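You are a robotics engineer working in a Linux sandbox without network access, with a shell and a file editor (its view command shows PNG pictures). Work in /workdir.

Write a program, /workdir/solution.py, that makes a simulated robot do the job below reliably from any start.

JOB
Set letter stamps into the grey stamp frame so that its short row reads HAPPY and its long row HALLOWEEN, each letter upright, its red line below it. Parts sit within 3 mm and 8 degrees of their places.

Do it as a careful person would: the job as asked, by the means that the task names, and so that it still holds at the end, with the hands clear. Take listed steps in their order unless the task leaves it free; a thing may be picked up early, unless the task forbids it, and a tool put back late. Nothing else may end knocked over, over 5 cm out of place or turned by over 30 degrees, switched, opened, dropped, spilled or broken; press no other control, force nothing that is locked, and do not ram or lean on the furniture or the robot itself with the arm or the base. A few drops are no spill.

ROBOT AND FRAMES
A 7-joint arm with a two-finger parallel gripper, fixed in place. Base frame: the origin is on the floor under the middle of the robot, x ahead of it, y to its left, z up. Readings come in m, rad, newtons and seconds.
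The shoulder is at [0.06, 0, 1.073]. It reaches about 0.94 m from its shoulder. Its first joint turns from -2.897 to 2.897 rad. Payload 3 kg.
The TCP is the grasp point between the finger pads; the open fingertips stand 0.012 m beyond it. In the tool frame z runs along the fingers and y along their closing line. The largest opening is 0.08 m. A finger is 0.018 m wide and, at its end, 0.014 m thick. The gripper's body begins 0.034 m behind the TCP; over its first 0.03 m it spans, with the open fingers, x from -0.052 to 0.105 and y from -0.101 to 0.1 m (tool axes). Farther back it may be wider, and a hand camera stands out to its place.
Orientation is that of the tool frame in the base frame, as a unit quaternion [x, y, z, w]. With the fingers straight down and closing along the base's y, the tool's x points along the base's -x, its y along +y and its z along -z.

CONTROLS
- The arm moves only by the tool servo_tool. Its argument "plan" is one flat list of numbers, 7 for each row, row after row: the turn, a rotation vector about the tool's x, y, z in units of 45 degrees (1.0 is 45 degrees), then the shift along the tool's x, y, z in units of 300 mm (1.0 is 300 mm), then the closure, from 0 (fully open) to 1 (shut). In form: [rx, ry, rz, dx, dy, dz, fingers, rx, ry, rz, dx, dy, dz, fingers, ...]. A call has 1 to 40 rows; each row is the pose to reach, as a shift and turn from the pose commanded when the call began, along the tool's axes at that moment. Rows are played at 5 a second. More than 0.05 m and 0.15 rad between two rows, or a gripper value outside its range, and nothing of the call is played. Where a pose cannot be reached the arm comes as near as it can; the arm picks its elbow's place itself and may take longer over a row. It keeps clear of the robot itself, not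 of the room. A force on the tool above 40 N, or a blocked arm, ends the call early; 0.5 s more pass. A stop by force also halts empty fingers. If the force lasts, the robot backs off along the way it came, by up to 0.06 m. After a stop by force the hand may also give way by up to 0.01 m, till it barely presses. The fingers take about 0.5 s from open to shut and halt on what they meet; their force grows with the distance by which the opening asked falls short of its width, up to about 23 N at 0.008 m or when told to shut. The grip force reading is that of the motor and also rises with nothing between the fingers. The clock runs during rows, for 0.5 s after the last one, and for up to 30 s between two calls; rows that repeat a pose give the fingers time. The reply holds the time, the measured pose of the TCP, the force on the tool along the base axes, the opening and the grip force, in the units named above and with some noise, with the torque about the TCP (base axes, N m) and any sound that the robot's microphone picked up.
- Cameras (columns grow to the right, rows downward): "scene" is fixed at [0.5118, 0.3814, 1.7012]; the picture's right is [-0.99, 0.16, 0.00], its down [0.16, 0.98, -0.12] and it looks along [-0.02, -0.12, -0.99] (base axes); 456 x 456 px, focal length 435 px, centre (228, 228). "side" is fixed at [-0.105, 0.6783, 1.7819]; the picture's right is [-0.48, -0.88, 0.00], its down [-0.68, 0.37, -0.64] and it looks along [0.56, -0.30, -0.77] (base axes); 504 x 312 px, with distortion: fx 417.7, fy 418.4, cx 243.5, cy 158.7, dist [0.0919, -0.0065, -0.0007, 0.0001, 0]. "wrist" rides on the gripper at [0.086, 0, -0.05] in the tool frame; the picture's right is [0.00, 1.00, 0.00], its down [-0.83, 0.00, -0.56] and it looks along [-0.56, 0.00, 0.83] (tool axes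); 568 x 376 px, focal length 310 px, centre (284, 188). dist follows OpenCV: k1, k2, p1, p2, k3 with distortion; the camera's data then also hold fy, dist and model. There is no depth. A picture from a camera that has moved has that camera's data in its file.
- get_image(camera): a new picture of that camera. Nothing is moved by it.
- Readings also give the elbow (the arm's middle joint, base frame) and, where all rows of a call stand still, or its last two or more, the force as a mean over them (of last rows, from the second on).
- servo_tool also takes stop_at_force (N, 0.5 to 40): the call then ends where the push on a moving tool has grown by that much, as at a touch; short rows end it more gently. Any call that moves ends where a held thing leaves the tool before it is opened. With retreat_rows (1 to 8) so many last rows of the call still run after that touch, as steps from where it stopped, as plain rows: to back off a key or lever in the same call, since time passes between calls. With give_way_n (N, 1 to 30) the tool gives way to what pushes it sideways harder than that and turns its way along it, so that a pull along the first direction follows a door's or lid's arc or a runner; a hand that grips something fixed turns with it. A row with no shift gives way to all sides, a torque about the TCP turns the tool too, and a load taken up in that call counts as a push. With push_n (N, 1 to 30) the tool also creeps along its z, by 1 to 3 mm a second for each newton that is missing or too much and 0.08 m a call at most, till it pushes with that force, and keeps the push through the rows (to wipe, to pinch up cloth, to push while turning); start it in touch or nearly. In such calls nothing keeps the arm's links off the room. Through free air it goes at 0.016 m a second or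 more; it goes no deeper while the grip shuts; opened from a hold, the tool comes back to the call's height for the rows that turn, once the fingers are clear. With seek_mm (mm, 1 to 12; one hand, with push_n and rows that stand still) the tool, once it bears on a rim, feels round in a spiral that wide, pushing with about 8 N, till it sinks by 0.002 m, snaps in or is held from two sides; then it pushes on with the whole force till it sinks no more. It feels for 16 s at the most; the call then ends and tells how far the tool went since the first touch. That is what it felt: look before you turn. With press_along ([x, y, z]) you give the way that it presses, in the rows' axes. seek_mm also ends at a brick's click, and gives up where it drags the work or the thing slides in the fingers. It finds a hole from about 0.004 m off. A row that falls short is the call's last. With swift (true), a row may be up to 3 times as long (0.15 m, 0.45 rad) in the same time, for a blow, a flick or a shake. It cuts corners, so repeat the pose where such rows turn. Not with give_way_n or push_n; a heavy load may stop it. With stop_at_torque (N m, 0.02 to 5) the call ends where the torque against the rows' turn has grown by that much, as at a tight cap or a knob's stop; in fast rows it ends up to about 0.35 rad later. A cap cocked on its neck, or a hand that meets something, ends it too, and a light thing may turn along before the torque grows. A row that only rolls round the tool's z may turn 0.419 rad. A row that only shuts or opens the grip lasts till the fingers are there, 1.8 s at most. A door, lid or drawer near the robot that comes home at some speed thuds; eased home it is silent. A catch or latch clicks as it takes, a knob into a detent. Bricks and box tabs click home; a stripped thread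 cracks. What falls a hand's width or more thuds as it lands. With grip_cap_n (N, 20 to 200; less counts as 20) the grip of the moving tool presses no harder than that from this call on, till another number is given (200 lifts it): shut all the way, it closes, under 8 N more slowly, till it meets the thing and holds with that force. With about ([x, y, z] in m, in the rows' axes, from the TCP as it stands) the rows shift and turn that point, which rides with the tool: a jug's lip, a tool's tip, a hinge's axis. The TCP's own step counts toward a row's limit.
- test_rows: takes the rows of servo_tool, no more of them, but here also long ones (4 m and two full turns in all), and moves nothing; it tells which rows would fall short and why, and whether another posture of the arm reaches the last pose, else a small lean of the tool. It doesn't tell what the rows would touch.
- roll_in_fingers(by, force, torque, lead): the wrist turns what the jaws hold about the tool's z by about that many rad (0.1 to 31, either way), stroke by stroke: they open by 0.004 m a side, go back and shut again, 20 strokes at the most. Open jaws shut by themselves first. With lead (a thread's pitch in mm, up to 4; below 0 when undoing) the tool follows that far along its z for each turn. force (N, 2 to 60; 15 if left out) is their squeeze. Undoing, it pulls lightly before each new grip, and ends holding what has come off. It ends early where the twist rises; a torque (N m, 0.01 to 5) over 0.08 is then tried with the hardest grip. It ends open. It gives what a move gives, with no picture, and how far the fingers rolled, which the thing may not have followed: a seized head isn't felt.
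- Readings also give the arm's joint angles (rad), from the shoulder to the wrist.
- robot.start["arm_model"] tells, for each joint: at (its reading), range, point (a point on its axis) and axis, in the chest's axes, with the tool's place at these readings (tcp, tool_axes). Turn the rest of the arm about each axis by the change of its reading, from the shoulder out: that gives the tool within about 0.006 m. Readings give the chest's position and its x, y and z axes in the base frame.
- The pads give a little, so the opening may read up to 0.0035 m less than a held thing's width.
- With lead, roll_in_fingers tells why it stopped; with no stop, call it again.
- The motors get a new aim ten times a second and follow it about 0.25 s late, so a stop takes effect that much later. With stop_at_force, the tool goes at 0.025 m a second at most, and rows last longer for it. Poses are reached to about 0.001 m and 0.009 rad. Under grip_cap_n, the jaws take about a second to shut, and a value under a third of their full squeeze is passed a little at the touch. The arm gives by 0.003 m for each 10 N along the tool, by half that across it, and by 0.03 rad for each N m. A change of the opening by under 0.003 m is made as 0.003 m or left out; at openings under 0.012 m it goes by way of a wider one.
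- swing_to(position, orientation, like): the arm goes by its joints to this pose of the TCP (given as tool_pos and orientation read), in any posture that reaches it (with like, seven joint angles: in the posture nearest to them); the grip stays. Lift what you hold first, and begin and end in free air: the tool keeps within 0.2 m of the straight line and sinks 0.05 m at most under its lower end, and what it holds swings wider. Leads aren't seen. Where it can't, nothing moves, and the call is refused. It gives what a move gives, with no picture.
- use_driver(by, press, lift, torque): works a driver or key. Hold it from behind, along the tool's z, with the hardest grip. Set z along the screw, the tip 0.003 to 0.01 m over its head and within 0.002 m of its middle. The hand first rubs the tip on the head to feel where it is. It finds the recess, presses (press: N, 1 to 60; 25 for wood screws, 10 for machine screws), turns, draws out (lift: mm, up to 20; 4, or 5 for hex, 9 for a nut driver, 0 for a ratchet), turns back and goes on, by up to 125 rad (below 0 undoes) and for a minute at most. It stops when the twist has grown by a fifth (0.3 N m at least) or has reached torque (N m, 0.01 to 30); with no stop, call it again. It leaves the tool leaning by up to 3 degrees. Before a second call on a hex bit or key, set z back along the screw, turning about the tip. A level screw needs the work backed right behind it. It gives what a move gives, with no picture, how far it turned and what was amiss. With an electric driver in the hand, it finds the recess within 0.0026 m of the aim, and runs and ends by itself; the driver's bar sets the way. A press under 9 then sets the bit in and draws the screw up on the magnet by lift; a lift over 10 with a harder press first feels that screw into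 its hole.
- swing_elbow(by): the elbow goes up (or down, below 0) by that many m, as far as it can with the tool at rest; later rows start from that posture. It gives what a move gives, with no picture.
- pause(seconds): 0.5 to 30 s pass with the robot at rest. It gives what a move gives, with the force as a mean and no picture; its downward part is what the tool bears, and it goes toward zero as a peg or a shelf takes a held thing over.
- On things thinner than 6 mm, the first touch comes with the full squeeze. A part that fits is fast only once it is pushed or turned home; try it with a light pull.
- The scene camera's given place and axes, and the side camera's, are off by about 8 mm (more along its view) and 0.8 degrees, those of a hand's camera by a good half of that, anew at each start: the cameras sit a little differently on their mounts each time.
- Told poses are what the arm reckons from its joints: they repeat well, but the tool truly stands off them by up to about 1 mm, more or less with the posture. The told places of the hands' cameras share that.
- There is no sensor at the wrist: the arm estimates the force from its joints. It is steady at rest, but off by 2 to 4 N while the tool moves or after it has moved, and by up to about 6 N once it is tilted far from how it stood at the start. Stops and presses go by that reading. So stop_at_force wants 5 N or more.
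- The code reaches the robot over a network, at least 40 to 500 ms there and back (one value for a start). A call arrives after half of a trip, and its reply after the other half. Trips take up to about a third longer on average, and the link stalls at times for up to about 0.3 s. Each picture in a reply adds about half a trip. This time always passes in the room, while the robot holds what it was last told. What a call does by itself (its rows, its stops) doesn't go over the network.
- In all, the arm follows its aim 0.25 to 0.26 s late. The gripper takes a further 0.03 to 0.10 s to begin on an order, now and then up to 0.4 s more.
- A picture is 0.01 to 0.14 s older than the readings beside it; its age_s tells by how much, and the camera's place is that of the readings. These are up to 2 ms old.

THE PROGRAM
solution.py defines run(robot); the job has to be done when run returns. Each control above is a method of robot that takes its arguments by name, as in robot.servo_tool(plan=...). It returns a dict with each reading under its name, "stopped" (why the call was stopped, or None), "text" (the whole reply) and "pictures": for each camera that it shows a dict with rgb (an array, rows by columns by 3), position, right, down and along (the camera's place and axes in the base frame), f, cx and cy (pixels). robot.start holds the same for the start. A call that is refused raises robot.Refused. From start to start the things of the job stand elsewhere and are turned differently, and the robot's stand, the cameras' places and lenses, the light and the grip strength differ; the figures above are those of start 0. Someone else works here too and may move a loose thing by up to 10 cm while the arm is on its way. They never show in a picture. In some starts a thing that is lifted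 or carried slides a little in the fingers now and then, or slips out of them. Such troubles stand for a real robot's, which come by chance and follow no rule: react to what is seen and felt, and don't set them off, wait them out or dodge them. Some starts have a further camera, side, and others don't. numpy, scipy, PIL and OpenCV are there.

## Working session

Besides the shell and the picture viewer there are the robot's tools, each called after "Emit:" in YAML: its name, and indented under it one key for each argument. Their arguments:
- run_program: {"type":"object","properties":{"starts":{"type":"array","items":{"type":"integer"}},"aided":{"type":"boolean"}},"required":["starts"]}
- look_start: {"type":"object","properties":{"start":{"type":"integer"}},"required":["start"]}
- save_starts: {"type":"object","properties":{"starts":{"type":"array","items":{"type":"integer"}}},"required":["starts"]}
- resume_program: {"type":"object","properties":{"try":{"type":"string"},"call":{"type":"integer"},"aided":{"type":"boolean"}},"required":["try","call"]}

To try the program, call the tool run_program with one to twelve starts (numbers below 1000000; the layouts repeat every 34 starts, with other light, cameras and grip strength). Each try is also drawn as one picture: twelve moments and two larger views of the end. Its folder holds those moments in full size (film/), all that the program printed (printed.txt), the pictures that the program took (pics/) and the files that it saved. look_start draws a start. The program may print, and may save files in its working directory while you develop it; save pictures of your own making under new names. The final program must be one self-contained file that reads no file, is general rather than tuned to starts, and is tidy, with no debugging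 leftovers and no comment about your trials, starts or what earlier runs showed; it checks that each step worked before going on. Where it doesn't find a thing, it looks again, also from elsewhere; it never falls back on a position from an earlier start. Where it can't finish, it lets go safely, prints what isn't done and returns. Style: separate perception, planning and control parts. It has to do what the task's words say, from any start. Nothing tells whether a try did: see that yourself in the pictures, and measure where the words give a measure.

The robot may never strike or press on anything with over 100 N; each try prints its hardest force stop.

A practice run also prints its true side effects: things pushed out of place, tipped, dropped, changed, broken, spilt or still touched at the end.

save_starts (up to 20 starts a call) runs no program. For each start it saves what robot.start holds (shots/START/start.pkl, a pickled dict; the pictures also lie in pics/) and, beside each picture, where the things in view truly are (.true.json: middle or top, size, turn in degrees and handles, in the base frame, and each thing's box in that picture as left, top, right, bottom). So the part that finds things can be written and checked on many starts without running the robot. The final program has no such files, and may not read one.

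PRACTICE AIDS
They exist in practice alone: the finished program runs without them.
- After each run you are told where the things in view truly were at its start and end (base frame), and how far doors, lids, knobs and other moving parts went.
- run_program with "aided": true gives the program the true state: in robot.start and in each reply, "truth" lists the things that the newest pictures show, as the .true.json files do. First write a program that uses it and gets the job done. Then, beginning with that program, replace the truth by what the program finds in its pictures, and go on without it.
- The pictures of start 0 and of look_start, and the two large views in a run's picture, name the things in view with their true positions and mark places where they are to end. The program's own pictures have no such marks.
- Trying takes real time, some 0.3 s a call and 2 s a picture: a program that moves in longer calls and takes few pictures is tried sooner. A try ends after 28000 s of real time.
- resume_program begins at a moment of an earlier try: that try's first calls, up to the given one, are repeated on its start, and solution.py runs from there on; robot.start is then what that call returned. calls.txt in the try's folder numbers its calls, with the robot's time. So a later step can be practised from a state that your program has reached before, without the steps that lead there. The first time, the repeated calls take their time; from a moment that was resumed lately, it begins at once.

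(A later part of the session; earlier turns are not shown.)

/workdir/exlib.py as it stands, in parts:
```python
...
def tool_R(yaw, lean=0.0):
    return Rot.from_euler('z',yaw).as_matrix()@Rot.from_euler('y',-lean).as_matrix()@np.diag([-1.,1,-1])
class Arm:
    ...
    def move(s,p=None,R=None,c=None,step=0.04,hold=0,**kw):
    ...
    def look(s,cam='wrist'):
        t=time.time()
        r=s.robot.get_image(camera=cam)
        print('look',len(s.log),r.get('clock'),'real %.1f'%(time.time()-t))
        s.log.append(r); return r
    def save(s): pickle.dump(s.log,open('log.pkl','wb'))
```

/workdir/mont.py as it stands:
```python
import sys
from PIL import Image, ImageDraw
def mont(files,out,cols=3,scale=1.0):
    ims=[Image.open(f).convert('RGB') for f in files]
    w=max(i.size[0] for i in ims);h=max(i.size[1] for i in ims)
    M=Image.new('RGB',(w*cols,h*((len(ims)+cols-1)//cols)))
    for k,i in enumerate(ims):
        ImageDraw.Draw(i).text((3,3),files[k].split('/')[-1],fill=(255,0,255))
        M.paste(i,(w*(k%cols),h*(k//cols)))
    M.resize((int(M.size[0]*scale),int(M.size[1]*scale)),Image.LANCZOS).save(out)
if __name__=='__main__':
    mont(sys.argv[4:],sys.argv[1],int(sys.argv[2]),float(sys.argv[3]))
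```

View /workdir/v/a.png

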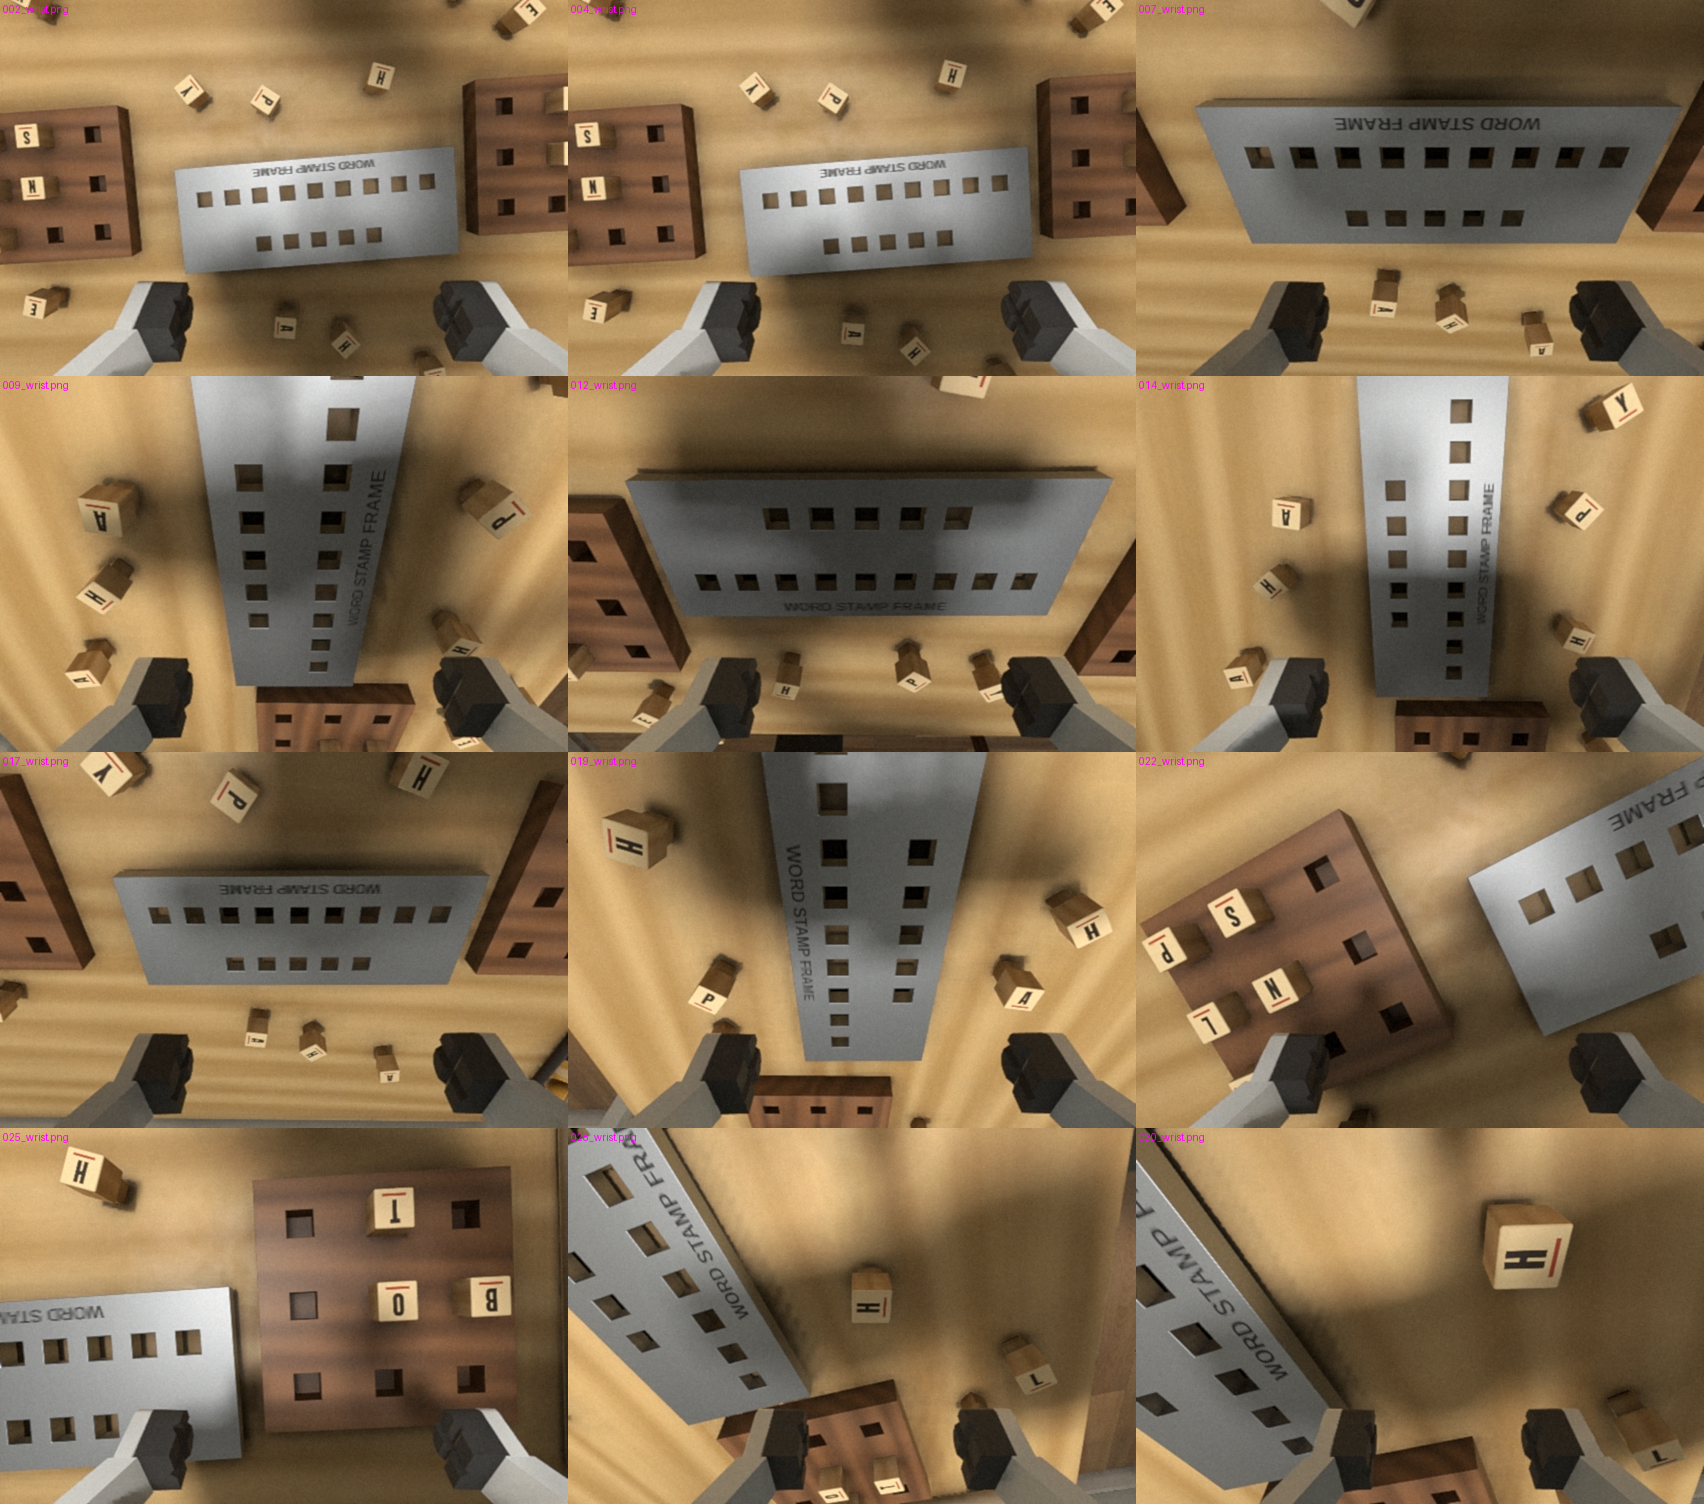

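```bash
cd /workdir; cat exlib.py > solution.py; cat >> solution.py <<'E'
def run(robot):
    a=Arm(robot)
    F=np.array([0.582,0.427,0.756]); az=np.radians(46)
    ex=np.array([np.cos(az-np.pi/2),np.sin(az-np.pi/2),0]); ey=np.array([np.cos(az),np.sin(az),0])
    S=np.array([0.536,0.323,0.7575]); y=np.radians(8)
    a.move(S+[0,0,.1],tool_R(y),0.4); a.look()
    for k in range(3):
        a.move(S+[0,0,.05],tool_R(y)); r=a.look()
        t=min([t for t in r['truth'] if t['name']=='letter p stamp'],key=lambda t:np.linalg.norm(t['centre']-S))
        print(t,r['taken']); S[:2]=t['centre'][:2]; y=np.radians(t['yaw'])
    a.move(S+[0,0,.013],tool_R(y),step=0.02); a.look()
    a.move(S+[0,0,.013],tool_R(y));
    a.move(c=1.0,hold=1); a.look(); a.look('side'); a.look('scene')
    a.move(S+[0,0,.06]); a.look()
    G=F-0.02*ey
    a.move(G+[0,0,.07],tool_R(az+np.pi/2)); a.look()
    a.move(G+[0,0,.036],tool_R(az+np.pi/2)); a.look()
    a.move(G+[0,0,.036],tool_R(az+np.pi/2)); 
    a.move(G+[0,0,.036],tool_R(az+np.pi/2)); a.look()
    a.move(G+[0,0,.010],step=0.002,stop_at_force=6); print(a.r['text']); a.look()
    a.move(hold=5,push_n=8,seek_mm=5); print(a.r['text']); a.look()
    a.move(c=0.68,hold=1); a.look()
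    a.move(a.p+[0,0,.05]); a.look()
    a.move(a.p+[0,0,.05]); a.look()
    a.move(F+[0,0,.1]-.05*ey,tool_R(az)); a.look()
    a.move(F+[0,0,.05]-.03*ey,tool_R(az)); a.look()
    a.move(F+[0,0,.1]-.05*ey,tool_R(az),0.0)
    S=np.array([0.683,0.475,0.7575]); y=np.radians(37)
    a.move(S+[0,0,.1],tool_R(y,0.3));
    a.move(S+[0,0,.03],tool_R(y,0.3)); a.look()
    a.move(S+[0,0,.1],tool_R(y,0.3));
    print(robot.test_rows(plan=[0,0,0,-1,0,0,0]))
    a.save()
E
```

```text
(no output)
```

Emit:
run_program:
  starts: [0]
  aided: true

```text
start 0: the program ran to its end; ended at 40 s after 44 calls; force stops 0; side effects: none; picture: runs/005_start0/film.png
truly, at the start (base frame, m): stamp frame middle [0.582, 0.427, 0.748], turned -44.0 degrees; letter h stamp middle [0.657, 0.528, 0.757], turned -95.0 degrees; letter a stamp middle [0.626, 0.614, 0.757], turned -35.0 degrees; letter p stamp middle [0.536, 0.323, 0.757], turned 8.0 degrees; letter p stamp middle [0.734, 0.151, 0.764], turned -45.0 degrees; letter y stamp middle [0.575, 0.265, 0.757], turned -100.0 degrees; letter h stamp middle [0.454, 0.387, 0.757], turned -63.0 degrees; letter a stamp middle [0.683, 0.475, 0.757], turned 37.0 degrees; letter l stamp middle [0.338, 0.387, 0.757], turned -117.0 degrees; letter l stamp middle [0.767, 0.185, 0.764], turned -45.0 degrees; letter o stamp middle [0.395, 0.557, 0.764], turned -45.0 degrees; letter w stamp middle [0.608, 0.098, 0.757], turned -75.0 degrees; letter e stamp middle [0.327, 0.445, 0.757], turned -4.0 degrees; letter e stamp middle [0.826, 0.285, 0.757], turned -61.0 degrees; letter n stamp middle [0.734, 0.218, 0.764], turned 135.0 degrees; letter s stamp middle [0.701, 0.185, 0.764], turned -45.0 degrees
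truly, at the end (base frame, m): stamp frame middle [0.581, 0.425, 0.748], turned -44.0 degrees; letter h stamp middle [0.657, 0.528, 0.757], turned -95.0 degrees; letter a stamp middle [0.626, 0.614, 0.757], turned -35.0 degrees; letter p stamp middle [0.566, 0.411, 0.758], turned 136.0 degrees; letter p stamp middle [0.734, 0.151, 0.764], turned -45.0 degrees; letter y stamp middle [0.575, 0.265, 0.757], turned -100.0 degrees; letter h stamp middle [0.454, 0.387, 0.757], turned -63.0 degrees; letter a stamp middle [0.683, 0.475, 0.757], turned 37.0 degrees; letter l stamp middle [0.338, 0.387, 0.757], turned -117.0 degrees; letter l stamp middle [0.767, 0.185, 0.764], turned -45.0 degrees; letter o stamp middle [0.395, 0.557, 0.764], turned -45.0 degrees; letter w stamp middle [0.608, 0.098, 0.757], turned -75.0 degrees; letter e stamp middle [0.327, 0.445, 0.757], turned -4.0 degrees; letter e stamp middle [0.826, 0.285, 0.757], turned -61.0 degrees; letter n stamp middle [0.734, 0.218, 0.764], turned 135.0 degrees; right stamp rack middle [0.734, 0.218, 0.751], turned -45.0 degrees
he last pose from here)', 'would fall short': 'row 1 (row 1: the arm is stretched; short by 0.215 m and 0.0 rad; no clear posture reaches the last pose from here)', 'truth': [{'name': 'stamp frame', 'centre': [0.581, 0.425, 0.748], 'size': [0.27, 0.104, 0.016], 'yaw': -44.0, 'tilt': 0, 'foot_top_z': [0.74, 0.756]}, {'name': 'letter h stamp', 'centre': [0.657, 0.528, 0.757], 'size': [0.02, 0.02, 0.035], 'yaw': -95.0, 'tilt': 0, 'foot_top_z': [0.74, 0.775]}, {'name': 'letter a stamp', 'centre': [0.626, 0.614, 0.757], 'size': [0.02, 0.02, 0.035], 'yaw': -35.0, 'tilt': 0, 'foot_top_z': [0.74, 0.775]}, {'name': 'letter p stamp', 'centre': [0.566, 0.411, 0.758], 'size': [0.02, 0.02, 0.035], 'yaw':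 136.0, 'tilt': 0, 'foot_top_z': [0.741, 0.776]}, {'name': 'letter p stamp', 'centre': [0.734, 0.151, 0.764], 'size': [0.02, 0.02, 0.035], 'yaw': -45.0, 'tilt': 0, 'foot_top_z': [0.747, 0.782]}, {'name': 'letter h stamp', 'centre': [0.454, 0.387, 0.757], 'size': [0.02, 0.02, 0.035], 'yaw': -63.0, 'tilt': 0, 'foot_top_z': [0.74, 0.775]}, {'name': 'letter a stamp', 'centre': [0.683, 0.475, 0.757], 'size': [0.02, 0.02, 0.035], 'yaw': 37.0, 'tilt': 0, 'foot_top_z': [0.74, 0.775]}, {'name': 'letter l stamp', 'centre': [0.338, 0.387, 0.757], 'size': [0.02, 0.02, 0.035], 'yaw': -117.0, 'tilt': 0, 'foot_top_z': [0.74, 0.775]}, {'name': 'letter l stamp', 'centre': [0.767, 0.185, 0.764], 'size': [0.02, 0.02, 0.035], 'yaw': -45.0, 'tilt': 0, 'foot_top_z': [0.747, 0.782]}, {'name': 'letter o stamp', 'centre': [0.395, 0.557, 0.764], 'size': [0.02, 0.02, 0.035], 'yaw': -45.0, 'tilt': 0, 'foot_top_z': [0.747, 0.782]}, {'name': 'letter w stamp', 'centre': [0.608, 0.098, 0.757], 'size': [0.02, 0.02, 0.035], 'yaw': -75.0, 'tilt': 0, 'foot_top_z': [0.74, 0.775]}, {'name': 'letter e stamp', 'centre': [0.327, 0.445, 0.757], 'size': [0.02, 0.02, 0.035], 'yaw': -4.0, 'tilt': 0, 'foot_top_z': [0.74, 0.775]}, {'name': 'letter e stamp', 'centre': [0.826, 0.285, 0.757], 'size': [0.02, 0.02, 0.035], 'yaw': -61.0, 'tilt': 0, 'foot_top_z': [0.74, 0.775]}, {'name': 'letter n stamp', 'centre': [0.734, 0.218, 0.764], 'size': [0.02, 0.02, 0.035], 'yaw': 135.0, 'tilt': 0, 'foot_top_z': [0.747, 0.782]}, {'name': 'right stamp rack', 'centre': [0.734, 0.218, 0.751], 'size': [0.146, 0.146, 0.022], 'yaw': -45.0, 'tilt': 0, 'foot_top_z': [0.74, 0.762]}, {'name': 'letter r stamp', 'centre': [0.8, 0.218, 0.764], 'size': [0.02, 0.02, 0.035], 'yaw': 45.0, 'tilt': 0, 'foot_top_z': [0.747, 0.782]}], 'pictures': {}}
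```

```bash
cd /workdir; cat runs/005_start0/printed.txt | grep -v '^look\|chest\|elbow' | sed 's/ q \[.*//' | cut -c1-330; python3 mont.py v/a.png 3 1 $(ls runs/005_start0/pics/*wrist.png | sed -n '5,8p;9p;11,18p;19p')
```

```text
move 8 t 2.4 err [-0.4  0.5 -0.3] [-0.002  -0.0001 -0.0036] F [-0.3, 0.2, -0.3] op 0.0481 0.1 None []
move 2 t 3.5 err [0.5 0.  0.6] [ 0.0061 -0.0016  0.0046] F [0.7, 1.9, 2.3] op 0.0481 0.0 None []
{'name': 'letter p stamp', 'centre': [0.536, 0.323, 0.757], 'size': [0.02, 0.02, 0.035], 'yaw': 8.0, 'tilt': 0, 'foot_top_z': [0.74, 0.775]} 
move 1 t 4.4 err [-0.1 -0.2 -0.1] [-0.0041  0.0017 -0.0036] F [0.2, 2.5, 2.2] op 0.0481 0.0 None []
{'name': 'letter p stamp', 'centre': [0.536, 0.323, 0.757], 'size': [0.02, 0.02, 0.035], 'yaw': 8.0, 'tilt': 0, 'foot_top_z': [0.74, 0.775]} 
move 1 t 5.3 err [ 0.  -0.5 -0.3] [-0.0041  0.0017  0.0046] F [0.2, 2.8, 3.0] op 0.0481 0.1 None []
{'name': 'letter p stamp', 'centre': [0.536, 0.323, 0.757], 'size': [0.02, 0.02, 0.035], 'yaw': 8.0, 'tilt': 0, 'foot_top_z': [0.74, 0.775]} 
move 2 t 6.4 err [0.7 0.2 0.4] [ 0.0061 -0.0016 -0.0056] F [0.3, 0.7, 0.5] op 0.0481 0.0 None []
move 1 t 7.3 err [-0.6  0.8 -0.4] [-0.0041  0.0017  0.0046] F [-0.2, 1.3, 0.2] op 0.0481 0.0 None []
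move 1 t 9.4 err [0. 0. 0.] [ 0.002   0.0001 -0.    ] F [-0.2, 1.2, 0.3] op 0.0194 22.5 None []
move 2 t 10.7 err [ 0.2 -0.9 -0.3] [-0.002  -0.0001 -0.002 ] F [0.5, 0.6, 0.3] op 0.0194 22.7 None []
move 18 t 15.2 err [-0.5  0.3  0.5] [ 0.0019 -0.0007  0.001 ] F [0.3, 1.4, 1.2] op 0.0194 23.3 None []
move 1 t 16.1 err [1.2 0.3 0.7] [ 0.0019 -0.0007  0.001 ] F [-1.1, 1.1, 0.0] op 0.0194 23.1 None []
move 1 t 17.0 err [-0.3  0.1 -0.4] [ 0.0019 -0.0007  0.001 ] F [-1.3, 0.4, 0.7] op 0.0194 23.2 None []
move 1 t 17.8 err [-0.3  0.1 -0.4] [ 0.0019 -0.0007  0.001 ] F [-1.3, 0.4, 0.7] op 0.0194 23.1 None []
move 13 t 21.0 err [ 0.5 -0.3  5.2] [0. 0. 0.] F [-0.5, 0.7, 1.0] op 0.0194 23.0 stopped in row 13: the force on the tool changed by as much as was asked; the commanded pose now lies on the row's line, as far along as the tool got []
clock: 21.0
tool_pos: [0.5686, 0.4123, 0.7712]
orientation: [0.927, -0.374, 0.0, -0.001]
force: [-0.5, 0.7, 1.0]
moment: [-0.14, -0.09, 0.05]
opening: 0.0194
grip_force: 23.0
joint angles: [0.202, 0.862, 0.52, 1.735, -0.613, 0.71, -1.328]
joints allow a turn about the tool's z of: [4.189, -2.443]
stopped in row 13: the force on the tool changed by as much as was asked; the commanded pose now lies on the row's line, as far along as the tool got
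move 1 t 26.9 err [-1.3 -1.4  0. ] [ 0.0041 -0.006  -0.    ] F [-0.7, -0.7, 2.2] op 0.0194 22.9 stopped in row 6: it sank and bears again, or is held from two sides; the commanded pose is now the measured one []
clock: 26.9
tool_pos: [0.5673, 0.4109, 0.7712]
orientation: [0.927, -0.374, 0.002, -0.004]
force: [-0.7, -0.7, 2.2]
mean force: [0.48, -0.2, 8.28]
moment: [-0.04, -0.01, 0.02]
opening: 0.0194
grip_force: 22.9
joint angles: [0.201, 0.853, 0.515, 1.751, -0.616, 0.695, -1.323]
joints allow a turn about the tool's z of: [4.189, -2.443]
the tool went since the first touch: [-0.0013, -0.0014, 0.0001]
stopped in row 6: it sank and bears again, or is held from two sides; the commanded pose is now the measured one
move 1 t 28.2 err [ 0.   0.9 -0.1] [0. 0. 0.] F [0.7, 1.0, 0.0] op 0.0256 0.1 None []
move 2 t 29.3 err [-0.2 -0.6 -0.1] [0. 0. 0.] F [0.2, 1.7, 0.0] op 0.0256 0.0 None []
move 2 t 30.5 err [0.1 0.1 0.3] [ 0.0011 -0.0026 -0.    ] F [2.4, 1.3, -0.4] op 0.0256 0.0 None []
move 13 t 33.9 err [ 0.2 -0.  -0.3] [ 0.0018  0.0008 -0.0017] F [-2.1, 0.5, 1.8] op 0.0256 0.0 None []
move 2 t 34.9 err [ 0.3 -0.1 -0.2] [0.0018 0.0008 0.0009] F [-0.4, -1.1, 2.5] op 0.0256 0.0 None []
move 2 t 36.5 err [-0.4 -0.4  0.3] [0.0018 0.0008 0.0009] F [-0.2, -0.1, 0.9] op 0.0796 0.0 None []
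move 5 t 38.1 err [-0.3  0.5 -0.5] [-0.0041  0.0023  0.0019] F [-1.1, 1.9, 0.8] op 0.0796 0.1 None []
move 2 t 39.1 err [1.1 0.  0.7] [ 0.0006 -0.0048  0.0006] F [0.4, 0.5, 1.4] op 0.0796 0.1 None []
move 2 t 40.2 err [-1.   0.  -0.9] [-0.004   0.0006 -0.0085] F [-0.3, 1.0, 1.0] op 0.0796 0.0 None []
{'stopped': None, 'text': 'would fall short: row 1 (row 1: the arm is stretched; short by 0.215 m and 0.0 rad; no clear posture reaches the last pose from here)', 'would fall short': 'row 1 (row 1: the arm is stretched; short by 0.215 m and 0.0 rad; no clear posture reaches the last pose from here)', 'truth': [{'name': 'stamp fr
```

View /workdir/v/a.png

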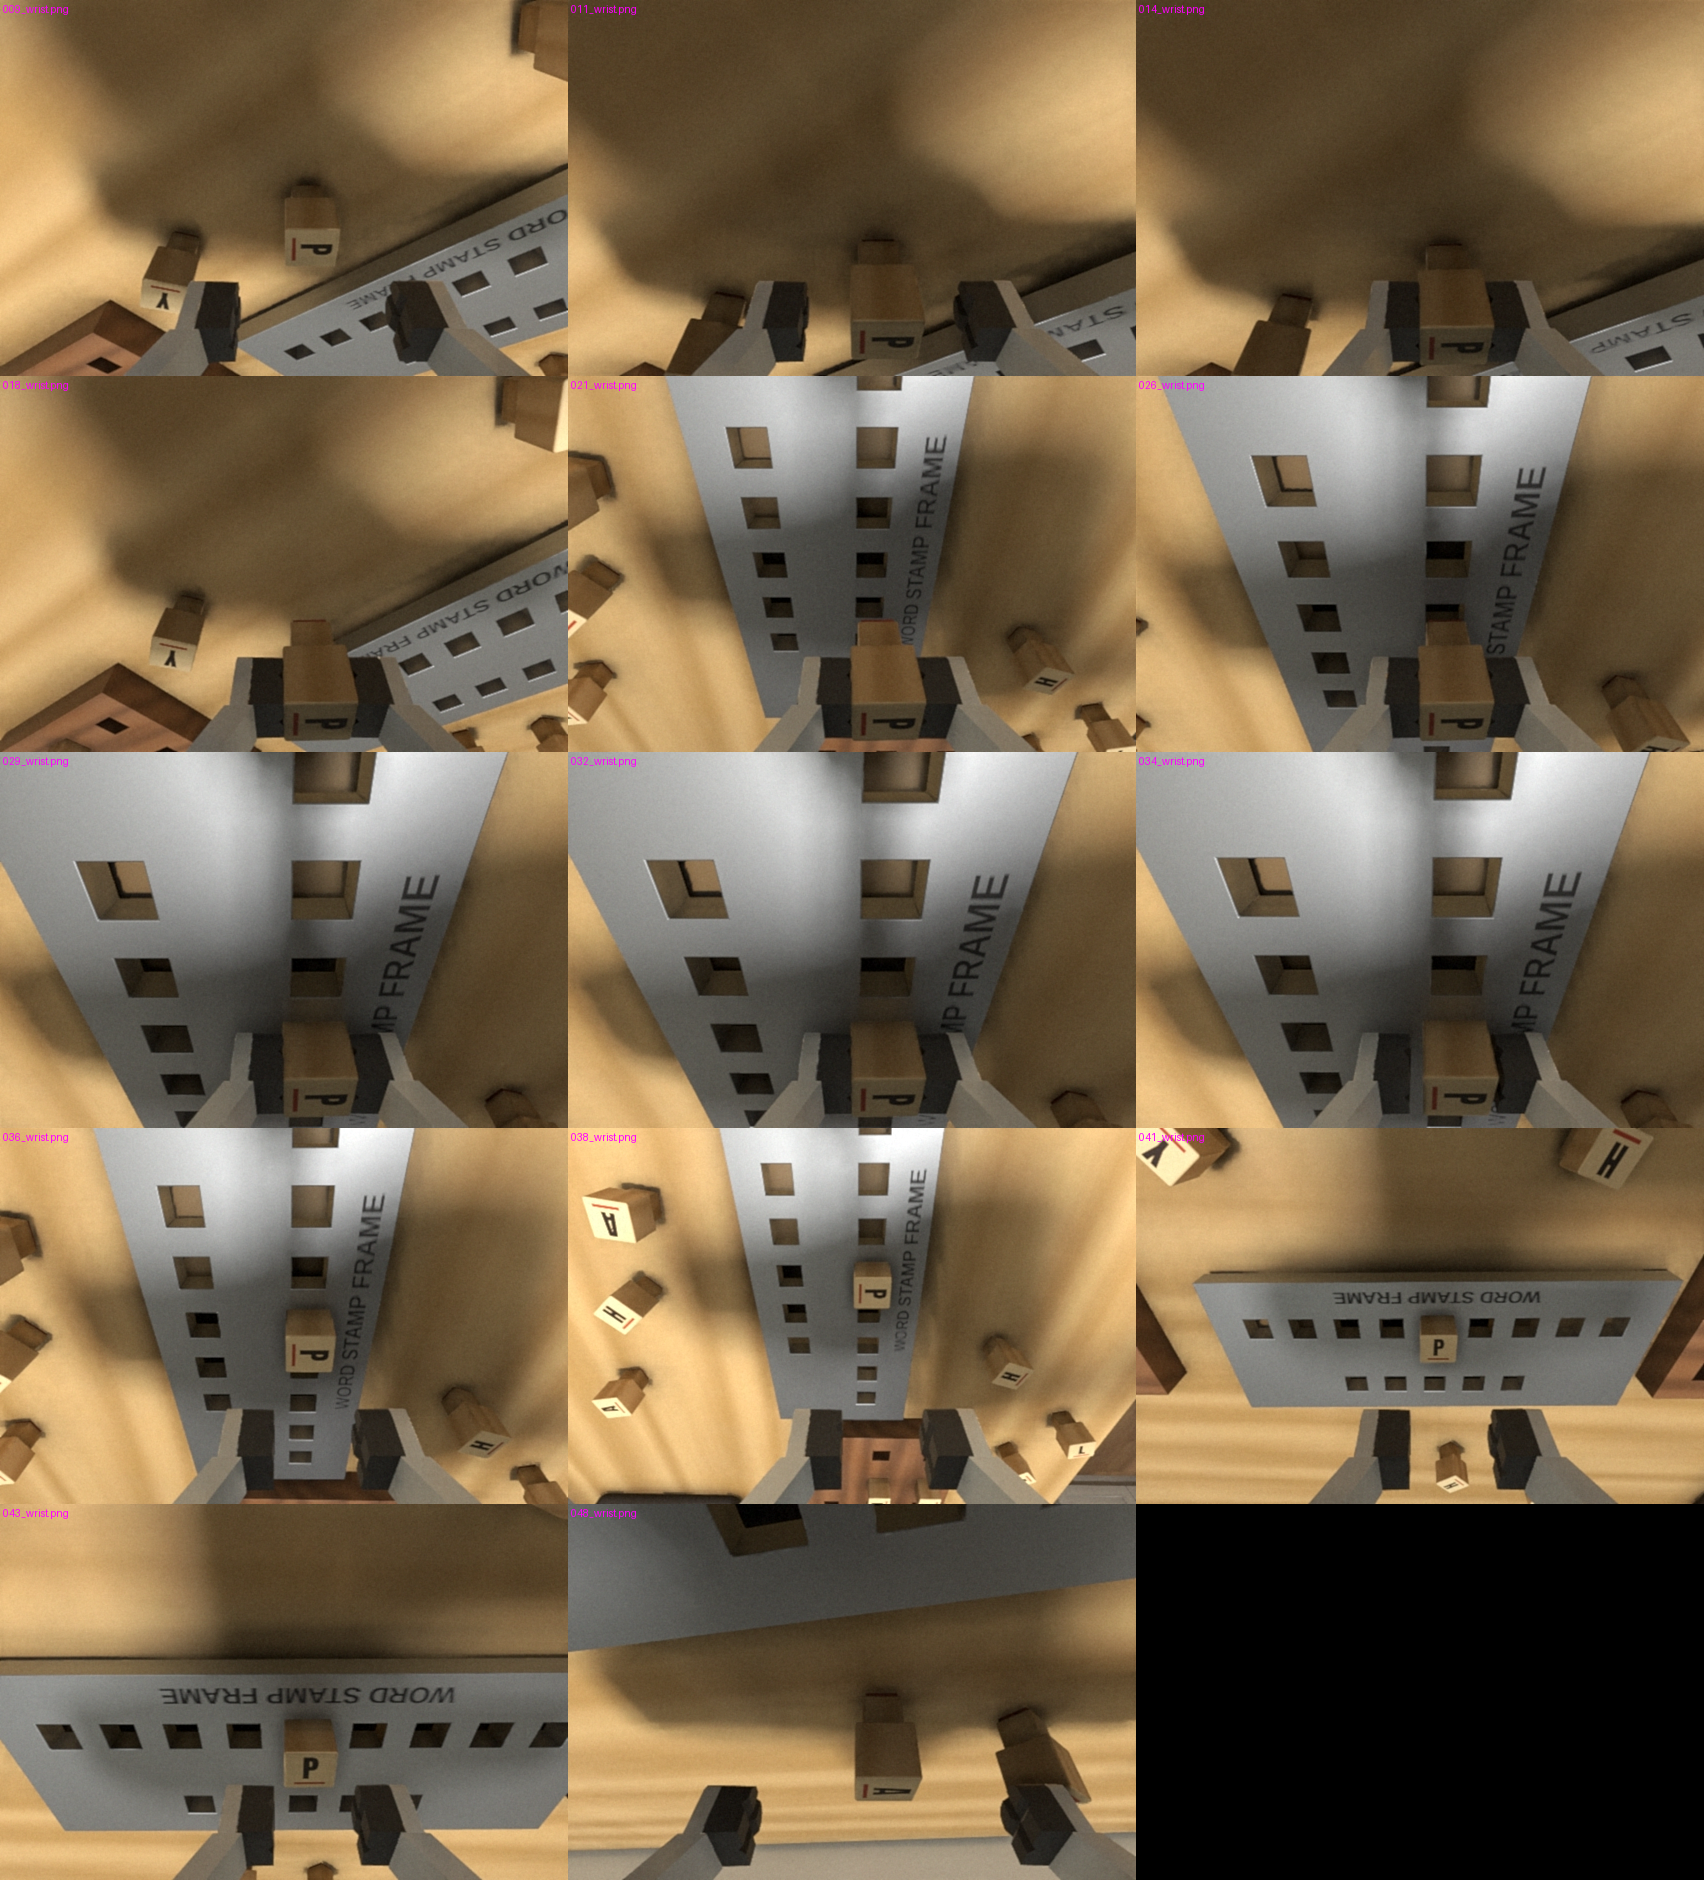

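```bash
cd /workdir; cat > reach.py <<'E'
import json,glob,pickle,numpy as np
from exlib import tool_R
S=np.array([.06,0,1.073])
def stretch(p,z):
    v=p-0.207*z-S; a=v@z; b=np.linalg.norm(v-a*z)
    return np.hypot(a,b-0.088)
for s in range(34):
    th={}
    for f in glob.glob(f'shots/{s}/pics/*.true.json'):
        for t in json.load(open(f))['things']:
            th[(t['name'],tuple(t['centre']))]=t
    st=[t for t in th.values() if t['name']!='stamp frame']
    fr=[t for t in th.values() if t['name']=='stamp frame'][0]
    P=np.array([t['centre'] for t in st]); D=np.linalg.norm(P[:,None,:2]-P[None,:,:2],axis=2)+np.eye(len(P))
    loose=P[:,2]<.76
    a=np.radians(fr['yaw']); L=(P[:,:2]-fr['centre'][:2])@np.array([[np.cos(a),-np.sin(a)],[np.sin(a),np.cos(a)]])
    df=np.linalg.norm(np.maximum(np.abs(L)-[.135,.052],0),axis=1)
    out=''
    for t in st:
        c=np.array(t['centre'])+[0,0,.0075]
        if stretch(c+[0,0,.006],np.array([0,0,-1.]))>0.712:
            best=[]
            for k in range(4):
                for l in range(0,61,1):
                    z=tool_R(np.radians(t['yaw']+90*k),np.radians(l))[:,2]
                    best.append((max(0.712,stretch(c-.006*z,z)),l,(t['yaw']+90*k-np.degrees(np.arctan2(c[1],c[0]-.06))+180)%360-180))
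            b=min(best)
            out+=' | %s%s r%.3f s%.3f l%d off%d'%(t['name'][7],'(rack)' if t['centre'][2]>.76 else '',np.hypot(c[0]-.06,c[1]),*b)
    print(s,'gap %.3f fr %.3f'%(D[loose].min(),df.min()),'x%.2f %.2f y%.2f %.2f'%(L[:,0].min(),L[:,0].max(),L[:,1].min(),L[:,1].max()),out)
E
python3 reach.py
cat exlib.py > solution.py; cat >> solution.py <<'E'
def run(robot):
    a=Arm(robot)
    sc=robot.start['pictures']['scene']
    seen={}
    def lk(c='wrist'):
        r=a.look(c); r['state']={k:v for k,v in a.r.items() if k not in('truth','pictures')}
        for t in r['truth']:
            if 'letter' not in t['name']: seen[t['name'],tuple(t['centre'])]=t
    S=np.array([0.242,0.754,0.75])
    for y in (0.5,1.3,2.2,3.0):
        a.move(S+[0,-.03,.16],tool_R(y)); lk()
    a.move(S+[0.1,0,.2],tool_R(1.3)); lk()
    a.move(S+[0,0,.1],tool_R(0.7)); lk()
    a.move([.4,.4,1.1],tool_R(0.7)); lk()
    a.move([.45,.42,1.25],tool_R(0.7,1.2)); lk('scene')
    R=tool_R(0.7,1.57)
    for k in (0,1.57,3.14):
        a.move([.52,.35,1.33],R@Rot.from_euler('z',-k).as_matrix()); lk('scene'); lk('side')
    for t in seen.values(): print(t)
    a.save()
E
```

```text
0 gap 0.059 fr 0.053 x-0.22 0.30 y-0.22 0.17  | h r0.797 s0.712 l2 off-46 | a r0.835 s0.712 l14 off7 | e r0.817 s0.712 l8 off8
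1 gap 0.036 fr 0.037 x-0.29 0.30 y-0.13 0.16  | e r0.812 s0.712 l6 off-7
2 gap 0.049 fr 0.070 x-0.30 0.30 y-0.21 0.18  | h r0.830 s0.712 l14 off-30 | a r0.840 s0.712 l16 off-17 | l r0.802 s0.712 l3 off-31
3 gap 0.052 fr 0.045 x-0.25 0.30 y-0.19 0.22  | h r0.870 s0.712 l29 off-14 | l r0.796 s0.712 l1 off6 | e r0.809 s0.712 l6 off-24 | e r0.823 s0.712 l10 off17
4 gap 0.075 fr 0.058 x-0.24 0.34 y-0.22 0.14  | y r0.821 s0.712 l10 off26 | a r0.865 s0.712 l29 off24 | e r0.861 s0.712 l28 off-30
5 gap 0.048 fr 0.040 x-0.33 0.28 y-0.20 0.15  | a r0.804 s0.712 l4 off19
6 gap 0.053 fr 0.042 x-0.24 0.29 y-0.18 0.20 
7 gap 0.043 fr 0.066 x-0.30 0.30 y-0.22 0.19  | a r0.882 s0.712 l36 off-6 | e r0.812 s0.712 l6 off7
8 gap 0.064 fr 0.034 x-0.24 0.30 y-0.22 0.15  | e r0.821 s0.712 l9 off-1
9 gap 0.045 fr 0.065 x-0.32 0.29 y-0.19 0.18 
10 gap 0.054 fr 0.043 x-0.29 0.35 y-0.18 0.19  | h r0.878 s0.712 l34 off-15 | h r0.832 s0.712 l12 off6
11 gap 0.062 fr 0.043 x-0.25 0.28 y-0.20 0.20  | a r0.833 s0.712 l17 off40 | l r0.796 s0.712 l1 off28
12 gap 0.065 fr 0.051 x-0.30 0.30 y-0.21 0.16 
13 gap 0.056 fr 0.045 x-0.26 0.28 y-0.19 0.23  | l r0.826 s0.712 l10 off-3
14 gap 0.059 fr 0.042 x-0.33 0.29 y-0.19 0.11  | p r0.799 s0.712 l2 off-36 | y r0.800 s0.712 l2 off19
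15 gap 0.063 fr 0.045 x-0.23 0.42 y-0.17 0.15  | a r0.795 s0.712 l1 off4
16 gap 0.056 fr 0.054 x-0.24 0.30 y-0.21 0.19  | e r0.829 s0.712 l12 off-20
17 gap 0.067 fr 0.056 x-0.25 0.28 y-0.17 0.17  | p r0.826 s0.712 l13 off35 | a r0.796 s0.712 l1 off-3
18 gap 0.045 fr 0.062 x-0.30 0.28 y-0.21 0.23  | h r0.806 s0.712 l5 off-38 | l r0.824 s0.712 l14 off-43 | w r0.818 s0.712 l8 off7 | e r0.890 s0.712 l47 off0
19 gap 0.053 fr 0.050 x-0.26 0.29 y-0.19 0.22  | a r0.827 s0.712 l13 off-33 | l r0.878 s0.712 l34 off14 | e r0.819 s0.712 l8 off9
20 gap 0.066 fr 0.053 x-0.29 0.34 y-0.25 0.10 
21 gap 0.044 fr 0.041 x-0.24 0.35 y-0.21 0.13  | a r0.855 s0.712 l33 off-44 | h r0.804 s0.712 l4 off-27 | a r0.872 s0.712 l34 off-25
22 gap 0.046 fr 0.031 x-0.34 0.29 y-0.17 0.13  | y r0.796 s0.712 l1 off-53
23 gap 0.047 fr 0.049 x-0.24 0.30 y-0.21 0.11 
24 gap 0.057 fr 0.045 x-0.30 0.28 y-0.20 0.16  | l r0.827 s0.712 l13 off35
25 gap 0.045 fr 0.031 x-0.25 0.28 y-0.20 0.18  | l r0.826 s0.712 l11 off-16 | e r0.830 s0.712 l13 off26
26 gap 0.047 fr 0.040 x-0.24 0.29 y-0.20 0.14  | a r0.863 s0.712 l24 off-4 | p r0.829 s0.712 l14 off-37
27 gap 0.043 fr 0.050 x-0.32 0.34 y-0.20 0.22  | p r0.857 s0.712 l25 off27
28 gap 0.043 fr 0.038 x-0.29 0.35 y-0.16 0.18  | e r0.801 s0.712 l3 off29
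29 gap 0.055 fr 0.051 x-0.29 0.35 y-0.24 0.15  | a r0.834 s0.712 l13 off8 | y r0.886 s0.713 l60 off-34 | e r0.852 s0.712 l20 off13
30 gap 0.062 fr 0.048 x-0.24 0.32 y-0.20 0.15 
31 gap 0.058 fr 0.048 x-0.25 0.33 y-0.15 0.20  | e r0.804 s0.712 l4 off31
32 gap 0.053 fr 0.070 x-0.32 0.32 y-0.20 0.16  | h r0.837 s0.712 l15 off22 | l r0.846 s0.712 l25 off43
33 gap 0.042 fr 0.044 x-0.31 0.39 y-0.20 0.16  | a r0.797 s0.712 l1 off-15
```

Emit:
run_program:
  starts: [22]
  aided: true

```text
start 22: the program ran to its end; ended at 36 s after 25 calls; force stops 0; side effects: none; picture: runs/006_start22/film.png
truly, at the start (base frame, m): stamp frame middle [0.479, 0.515, 0.748], turned -45.0 degrees; letter h stamp middle [0.485, 0.644, 0.757], turned 80.0 degrees; letter a stamp middle [0.172, 0.624, 0.757], turned 101.0 degrees; letter p stamp middle [0.445, 0.666, 0.757], turned -81.0 degrees; letter p stamp middle [0.628, 0.257, 0.764], turned -45.0 degrees; letter y stamp middle [0.419, 0.71, 0.757], turned 10.0 degrees; letter h stamp middle [0.628, 0.551, 0.757], turned -104.0 degrees; letter a stamp middle [0.367, 0.39, 0.757], turned 16.0 degrees; letter l stamp middle [0.242, 0.754, 0.75], turned 40.0 degrees; letter l stamp middle [0.661, 0.291, 0.764], turned -45.0 degrees; letter o stamp middle [0.288, 0.663, 0.764], turned -45.0 degrees; letter w stamp middle [0.434, 0.428, 0.757], turned -99.0 degrees; letter e stamp middle [0.261, 0.548, 0.757], turned -116.0 degrees; letter e stamp middle [0.362, 0.513, 0.757], turned -121.0 degrees; letter n stamp middle [0.628, 0.324, 0.764], turned 135.0 degrees; letter s stamp middle [0.595, 0.291, 0.764], turned -45.0 degrees
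truly, at the end (base frame, m): stamp frame middle [0.479, 0.515, 0.748], turned -45.0 degrees; letter h stamp middle [0.485, 0.644, 0.757], turned 80.0 degrees; letter a stamp middle [0.172, 0.624, 0.757], turned 101.0 degrees; letter p stamp middle [0.445, 0.666, 0.757], turned -81.0 degrees; letter p stamp middle [0.628, 0.257, 0.764], turned -45.0 degrees; letter y stamp middle [0.419, 0.71, 0.757], turned 10.0 degrees; letter h stamp middle [0.628, 0.551, 0.757], turned -104.0 degrees; letter a stamp middle [0.367, 0.39, 0.757], turned 16.0 degrees; letter l stamp middle [0.242, 0.754, 0.75], turned 40.0 degrees; letter l stamp middle [0.661, 0.291, 0.764], turned -45.0 degrees; letter o stamp middle [0.288, 0.663, 0.764], turned -45.0 degrees; letter w stamp middle [0.434, 0.428, 0.757], turned -99.0 degrees; letter e stamp middle [0.261, 0.548, 0.757], turned -116.0 degrees; letter e stamp middle [0.362, 0.513, 0.757], turned -121.0 degrees; letter n stamp middle [0.628, 0.324, 0.764], turned 135.0 degrees
move 17 t 4.1 err [0.5 0.6 0.8] [-0.0068  0.0024  0.0011] F [1.6, -0.3, 0.7] op 0.08 0.1 None [] q [1.011, 0.862, 0.464, 1.262, -0.389, 1.112, 1.005] real 1.5
look 0 None real 0.6
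move 7 t 6.9 err [ 0.3 -0.5 -0.4] [0.0044 0.0008 0.0014] F [-1.2, 0.3, 0.5] op 0.08 0.0 None [] q [0.932, 0.887, 0.581, 1.278, -0.492, 1.114, 0.253] real 0.8
look 1 None real 0.7
move 7 t 9.6 err [ 0.2 -0.4 -0.7] [ 0.0053 -0.0072 -0.0027] F [0.4, 0.0, 1.0] op 0.08 0.0 None [] q [0.862, 0.929, 0.698, 1.272, -0.607, 1.141, -0.592] real 0.8
look 2 None real 0.6
move 7 t 12.3 err [-0.7  0.1  0.6] [-0.006   0.0004 -0.0006] F [-0.2, -0.4, 0.2] op 0.08 0.1 None [] q [0.799, 0.995, 0.833, 1.243, -0.724, 1.21, -1.354] real 0.7
look 3 None real 0.7
move 14 t 16.8 err [-0.8 -0.9  0.5] [ 0.0112 -0.0015 -0.0002] F [0.2, 1.2, 0.0] op 0.08 0.1 None [] q [1.093, 1.255, 0.511, 0.414, -0.483, 1.511, -0.01] real 1.8
look 4 None real 0.6
move 5 t 19.2 err [ 1.3  0.4 -0.6] [-0.0096  0.0029 -0.0021] F [1.0, 0.8, 2.0] op 0.08 0.0 None [] q [1.051, 1.094, 0.503, 1.019, -0.489, 1.143, 0.82] real 1.0
look 5 None real 0.7
move 12 t 23.1 err [ 1.1 -0.8 -0.2] [0.0056 0.0021 0.0004] F [-0.2, 1.4, 0.3] op 0.08 0.0 None [] q [0.269, -0.106, 0.574, 2.098, 0.068, 1.131, 0.112] real 1.3
look 6 None real 0.7
move 10 t 26.6 err [-0.6  0.7 -0.3] [-0.002   0.0026 -0.0005] F [-1.7, -2.0, 1.9] op 0.08 0.2 None [] q [0.312, -0.333, 0.545, 2.471, 0.264, -0.23, -0.051] real 1.4
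look 7 None real 0.7
move 4 t 29.0 err [-9.2  9.6 -9.2] [-0.0346  0.0378 -0.001 ] F [-2.0, -1.4, 2.6] op 0.08 0.0 None [] q [0.922, -0.248, -0.23, 2.431, 0.002, -0.565, -0.059] real 1.1
look 8 None real 0.6
look 9 None real 0.6
move 13 t 31.8 err [-5.6  6.5 -5.7] [ 0.7614  0.683  -0.0281] F [-1.4, -2.4, 2.2] op 0.08 0.0 None [] q [0.983, -0.248, -0.288, 2.423, 0.023, -0.574, -0.637] real 0.7
look 10 None real 0.6
look 11 None real 0.6
move 20 t 35.2 err [-2.5  3.8 -3.2] [ 1.228   1.0548 -0.0432] F [-1.8, -2.7, 1.9] op 0.08 0.2 None [] q [0.93, -0.244, -0.25, 2.417, 0.01, -0.571, -1.59] real 1.3
look 12 None real 0.6
look 13 None real 0.6
{'name': 'stamp frame', 'centre': [0.479, 0.515, 0.748], 'size': [0.27, 0.104, 0.016], 'yaw': -45.0, 'tilt': 0, 'foot_top_z': [0.74, 0.756]}
```

```bash
cd /workdir; python3 mont.py v/a.png 3 1 $(ls runs/006_start22/pics/*wrist.png | sed -n '2,7p');  python3 mont.py v/b.png 3 1 $(ls runs/006_start22/pics/*scene.png | sed -n '3,5p') $(ls runs/006_start22/pics/*side.png | sed -n '2,4p')
```

```text
(no output)
```

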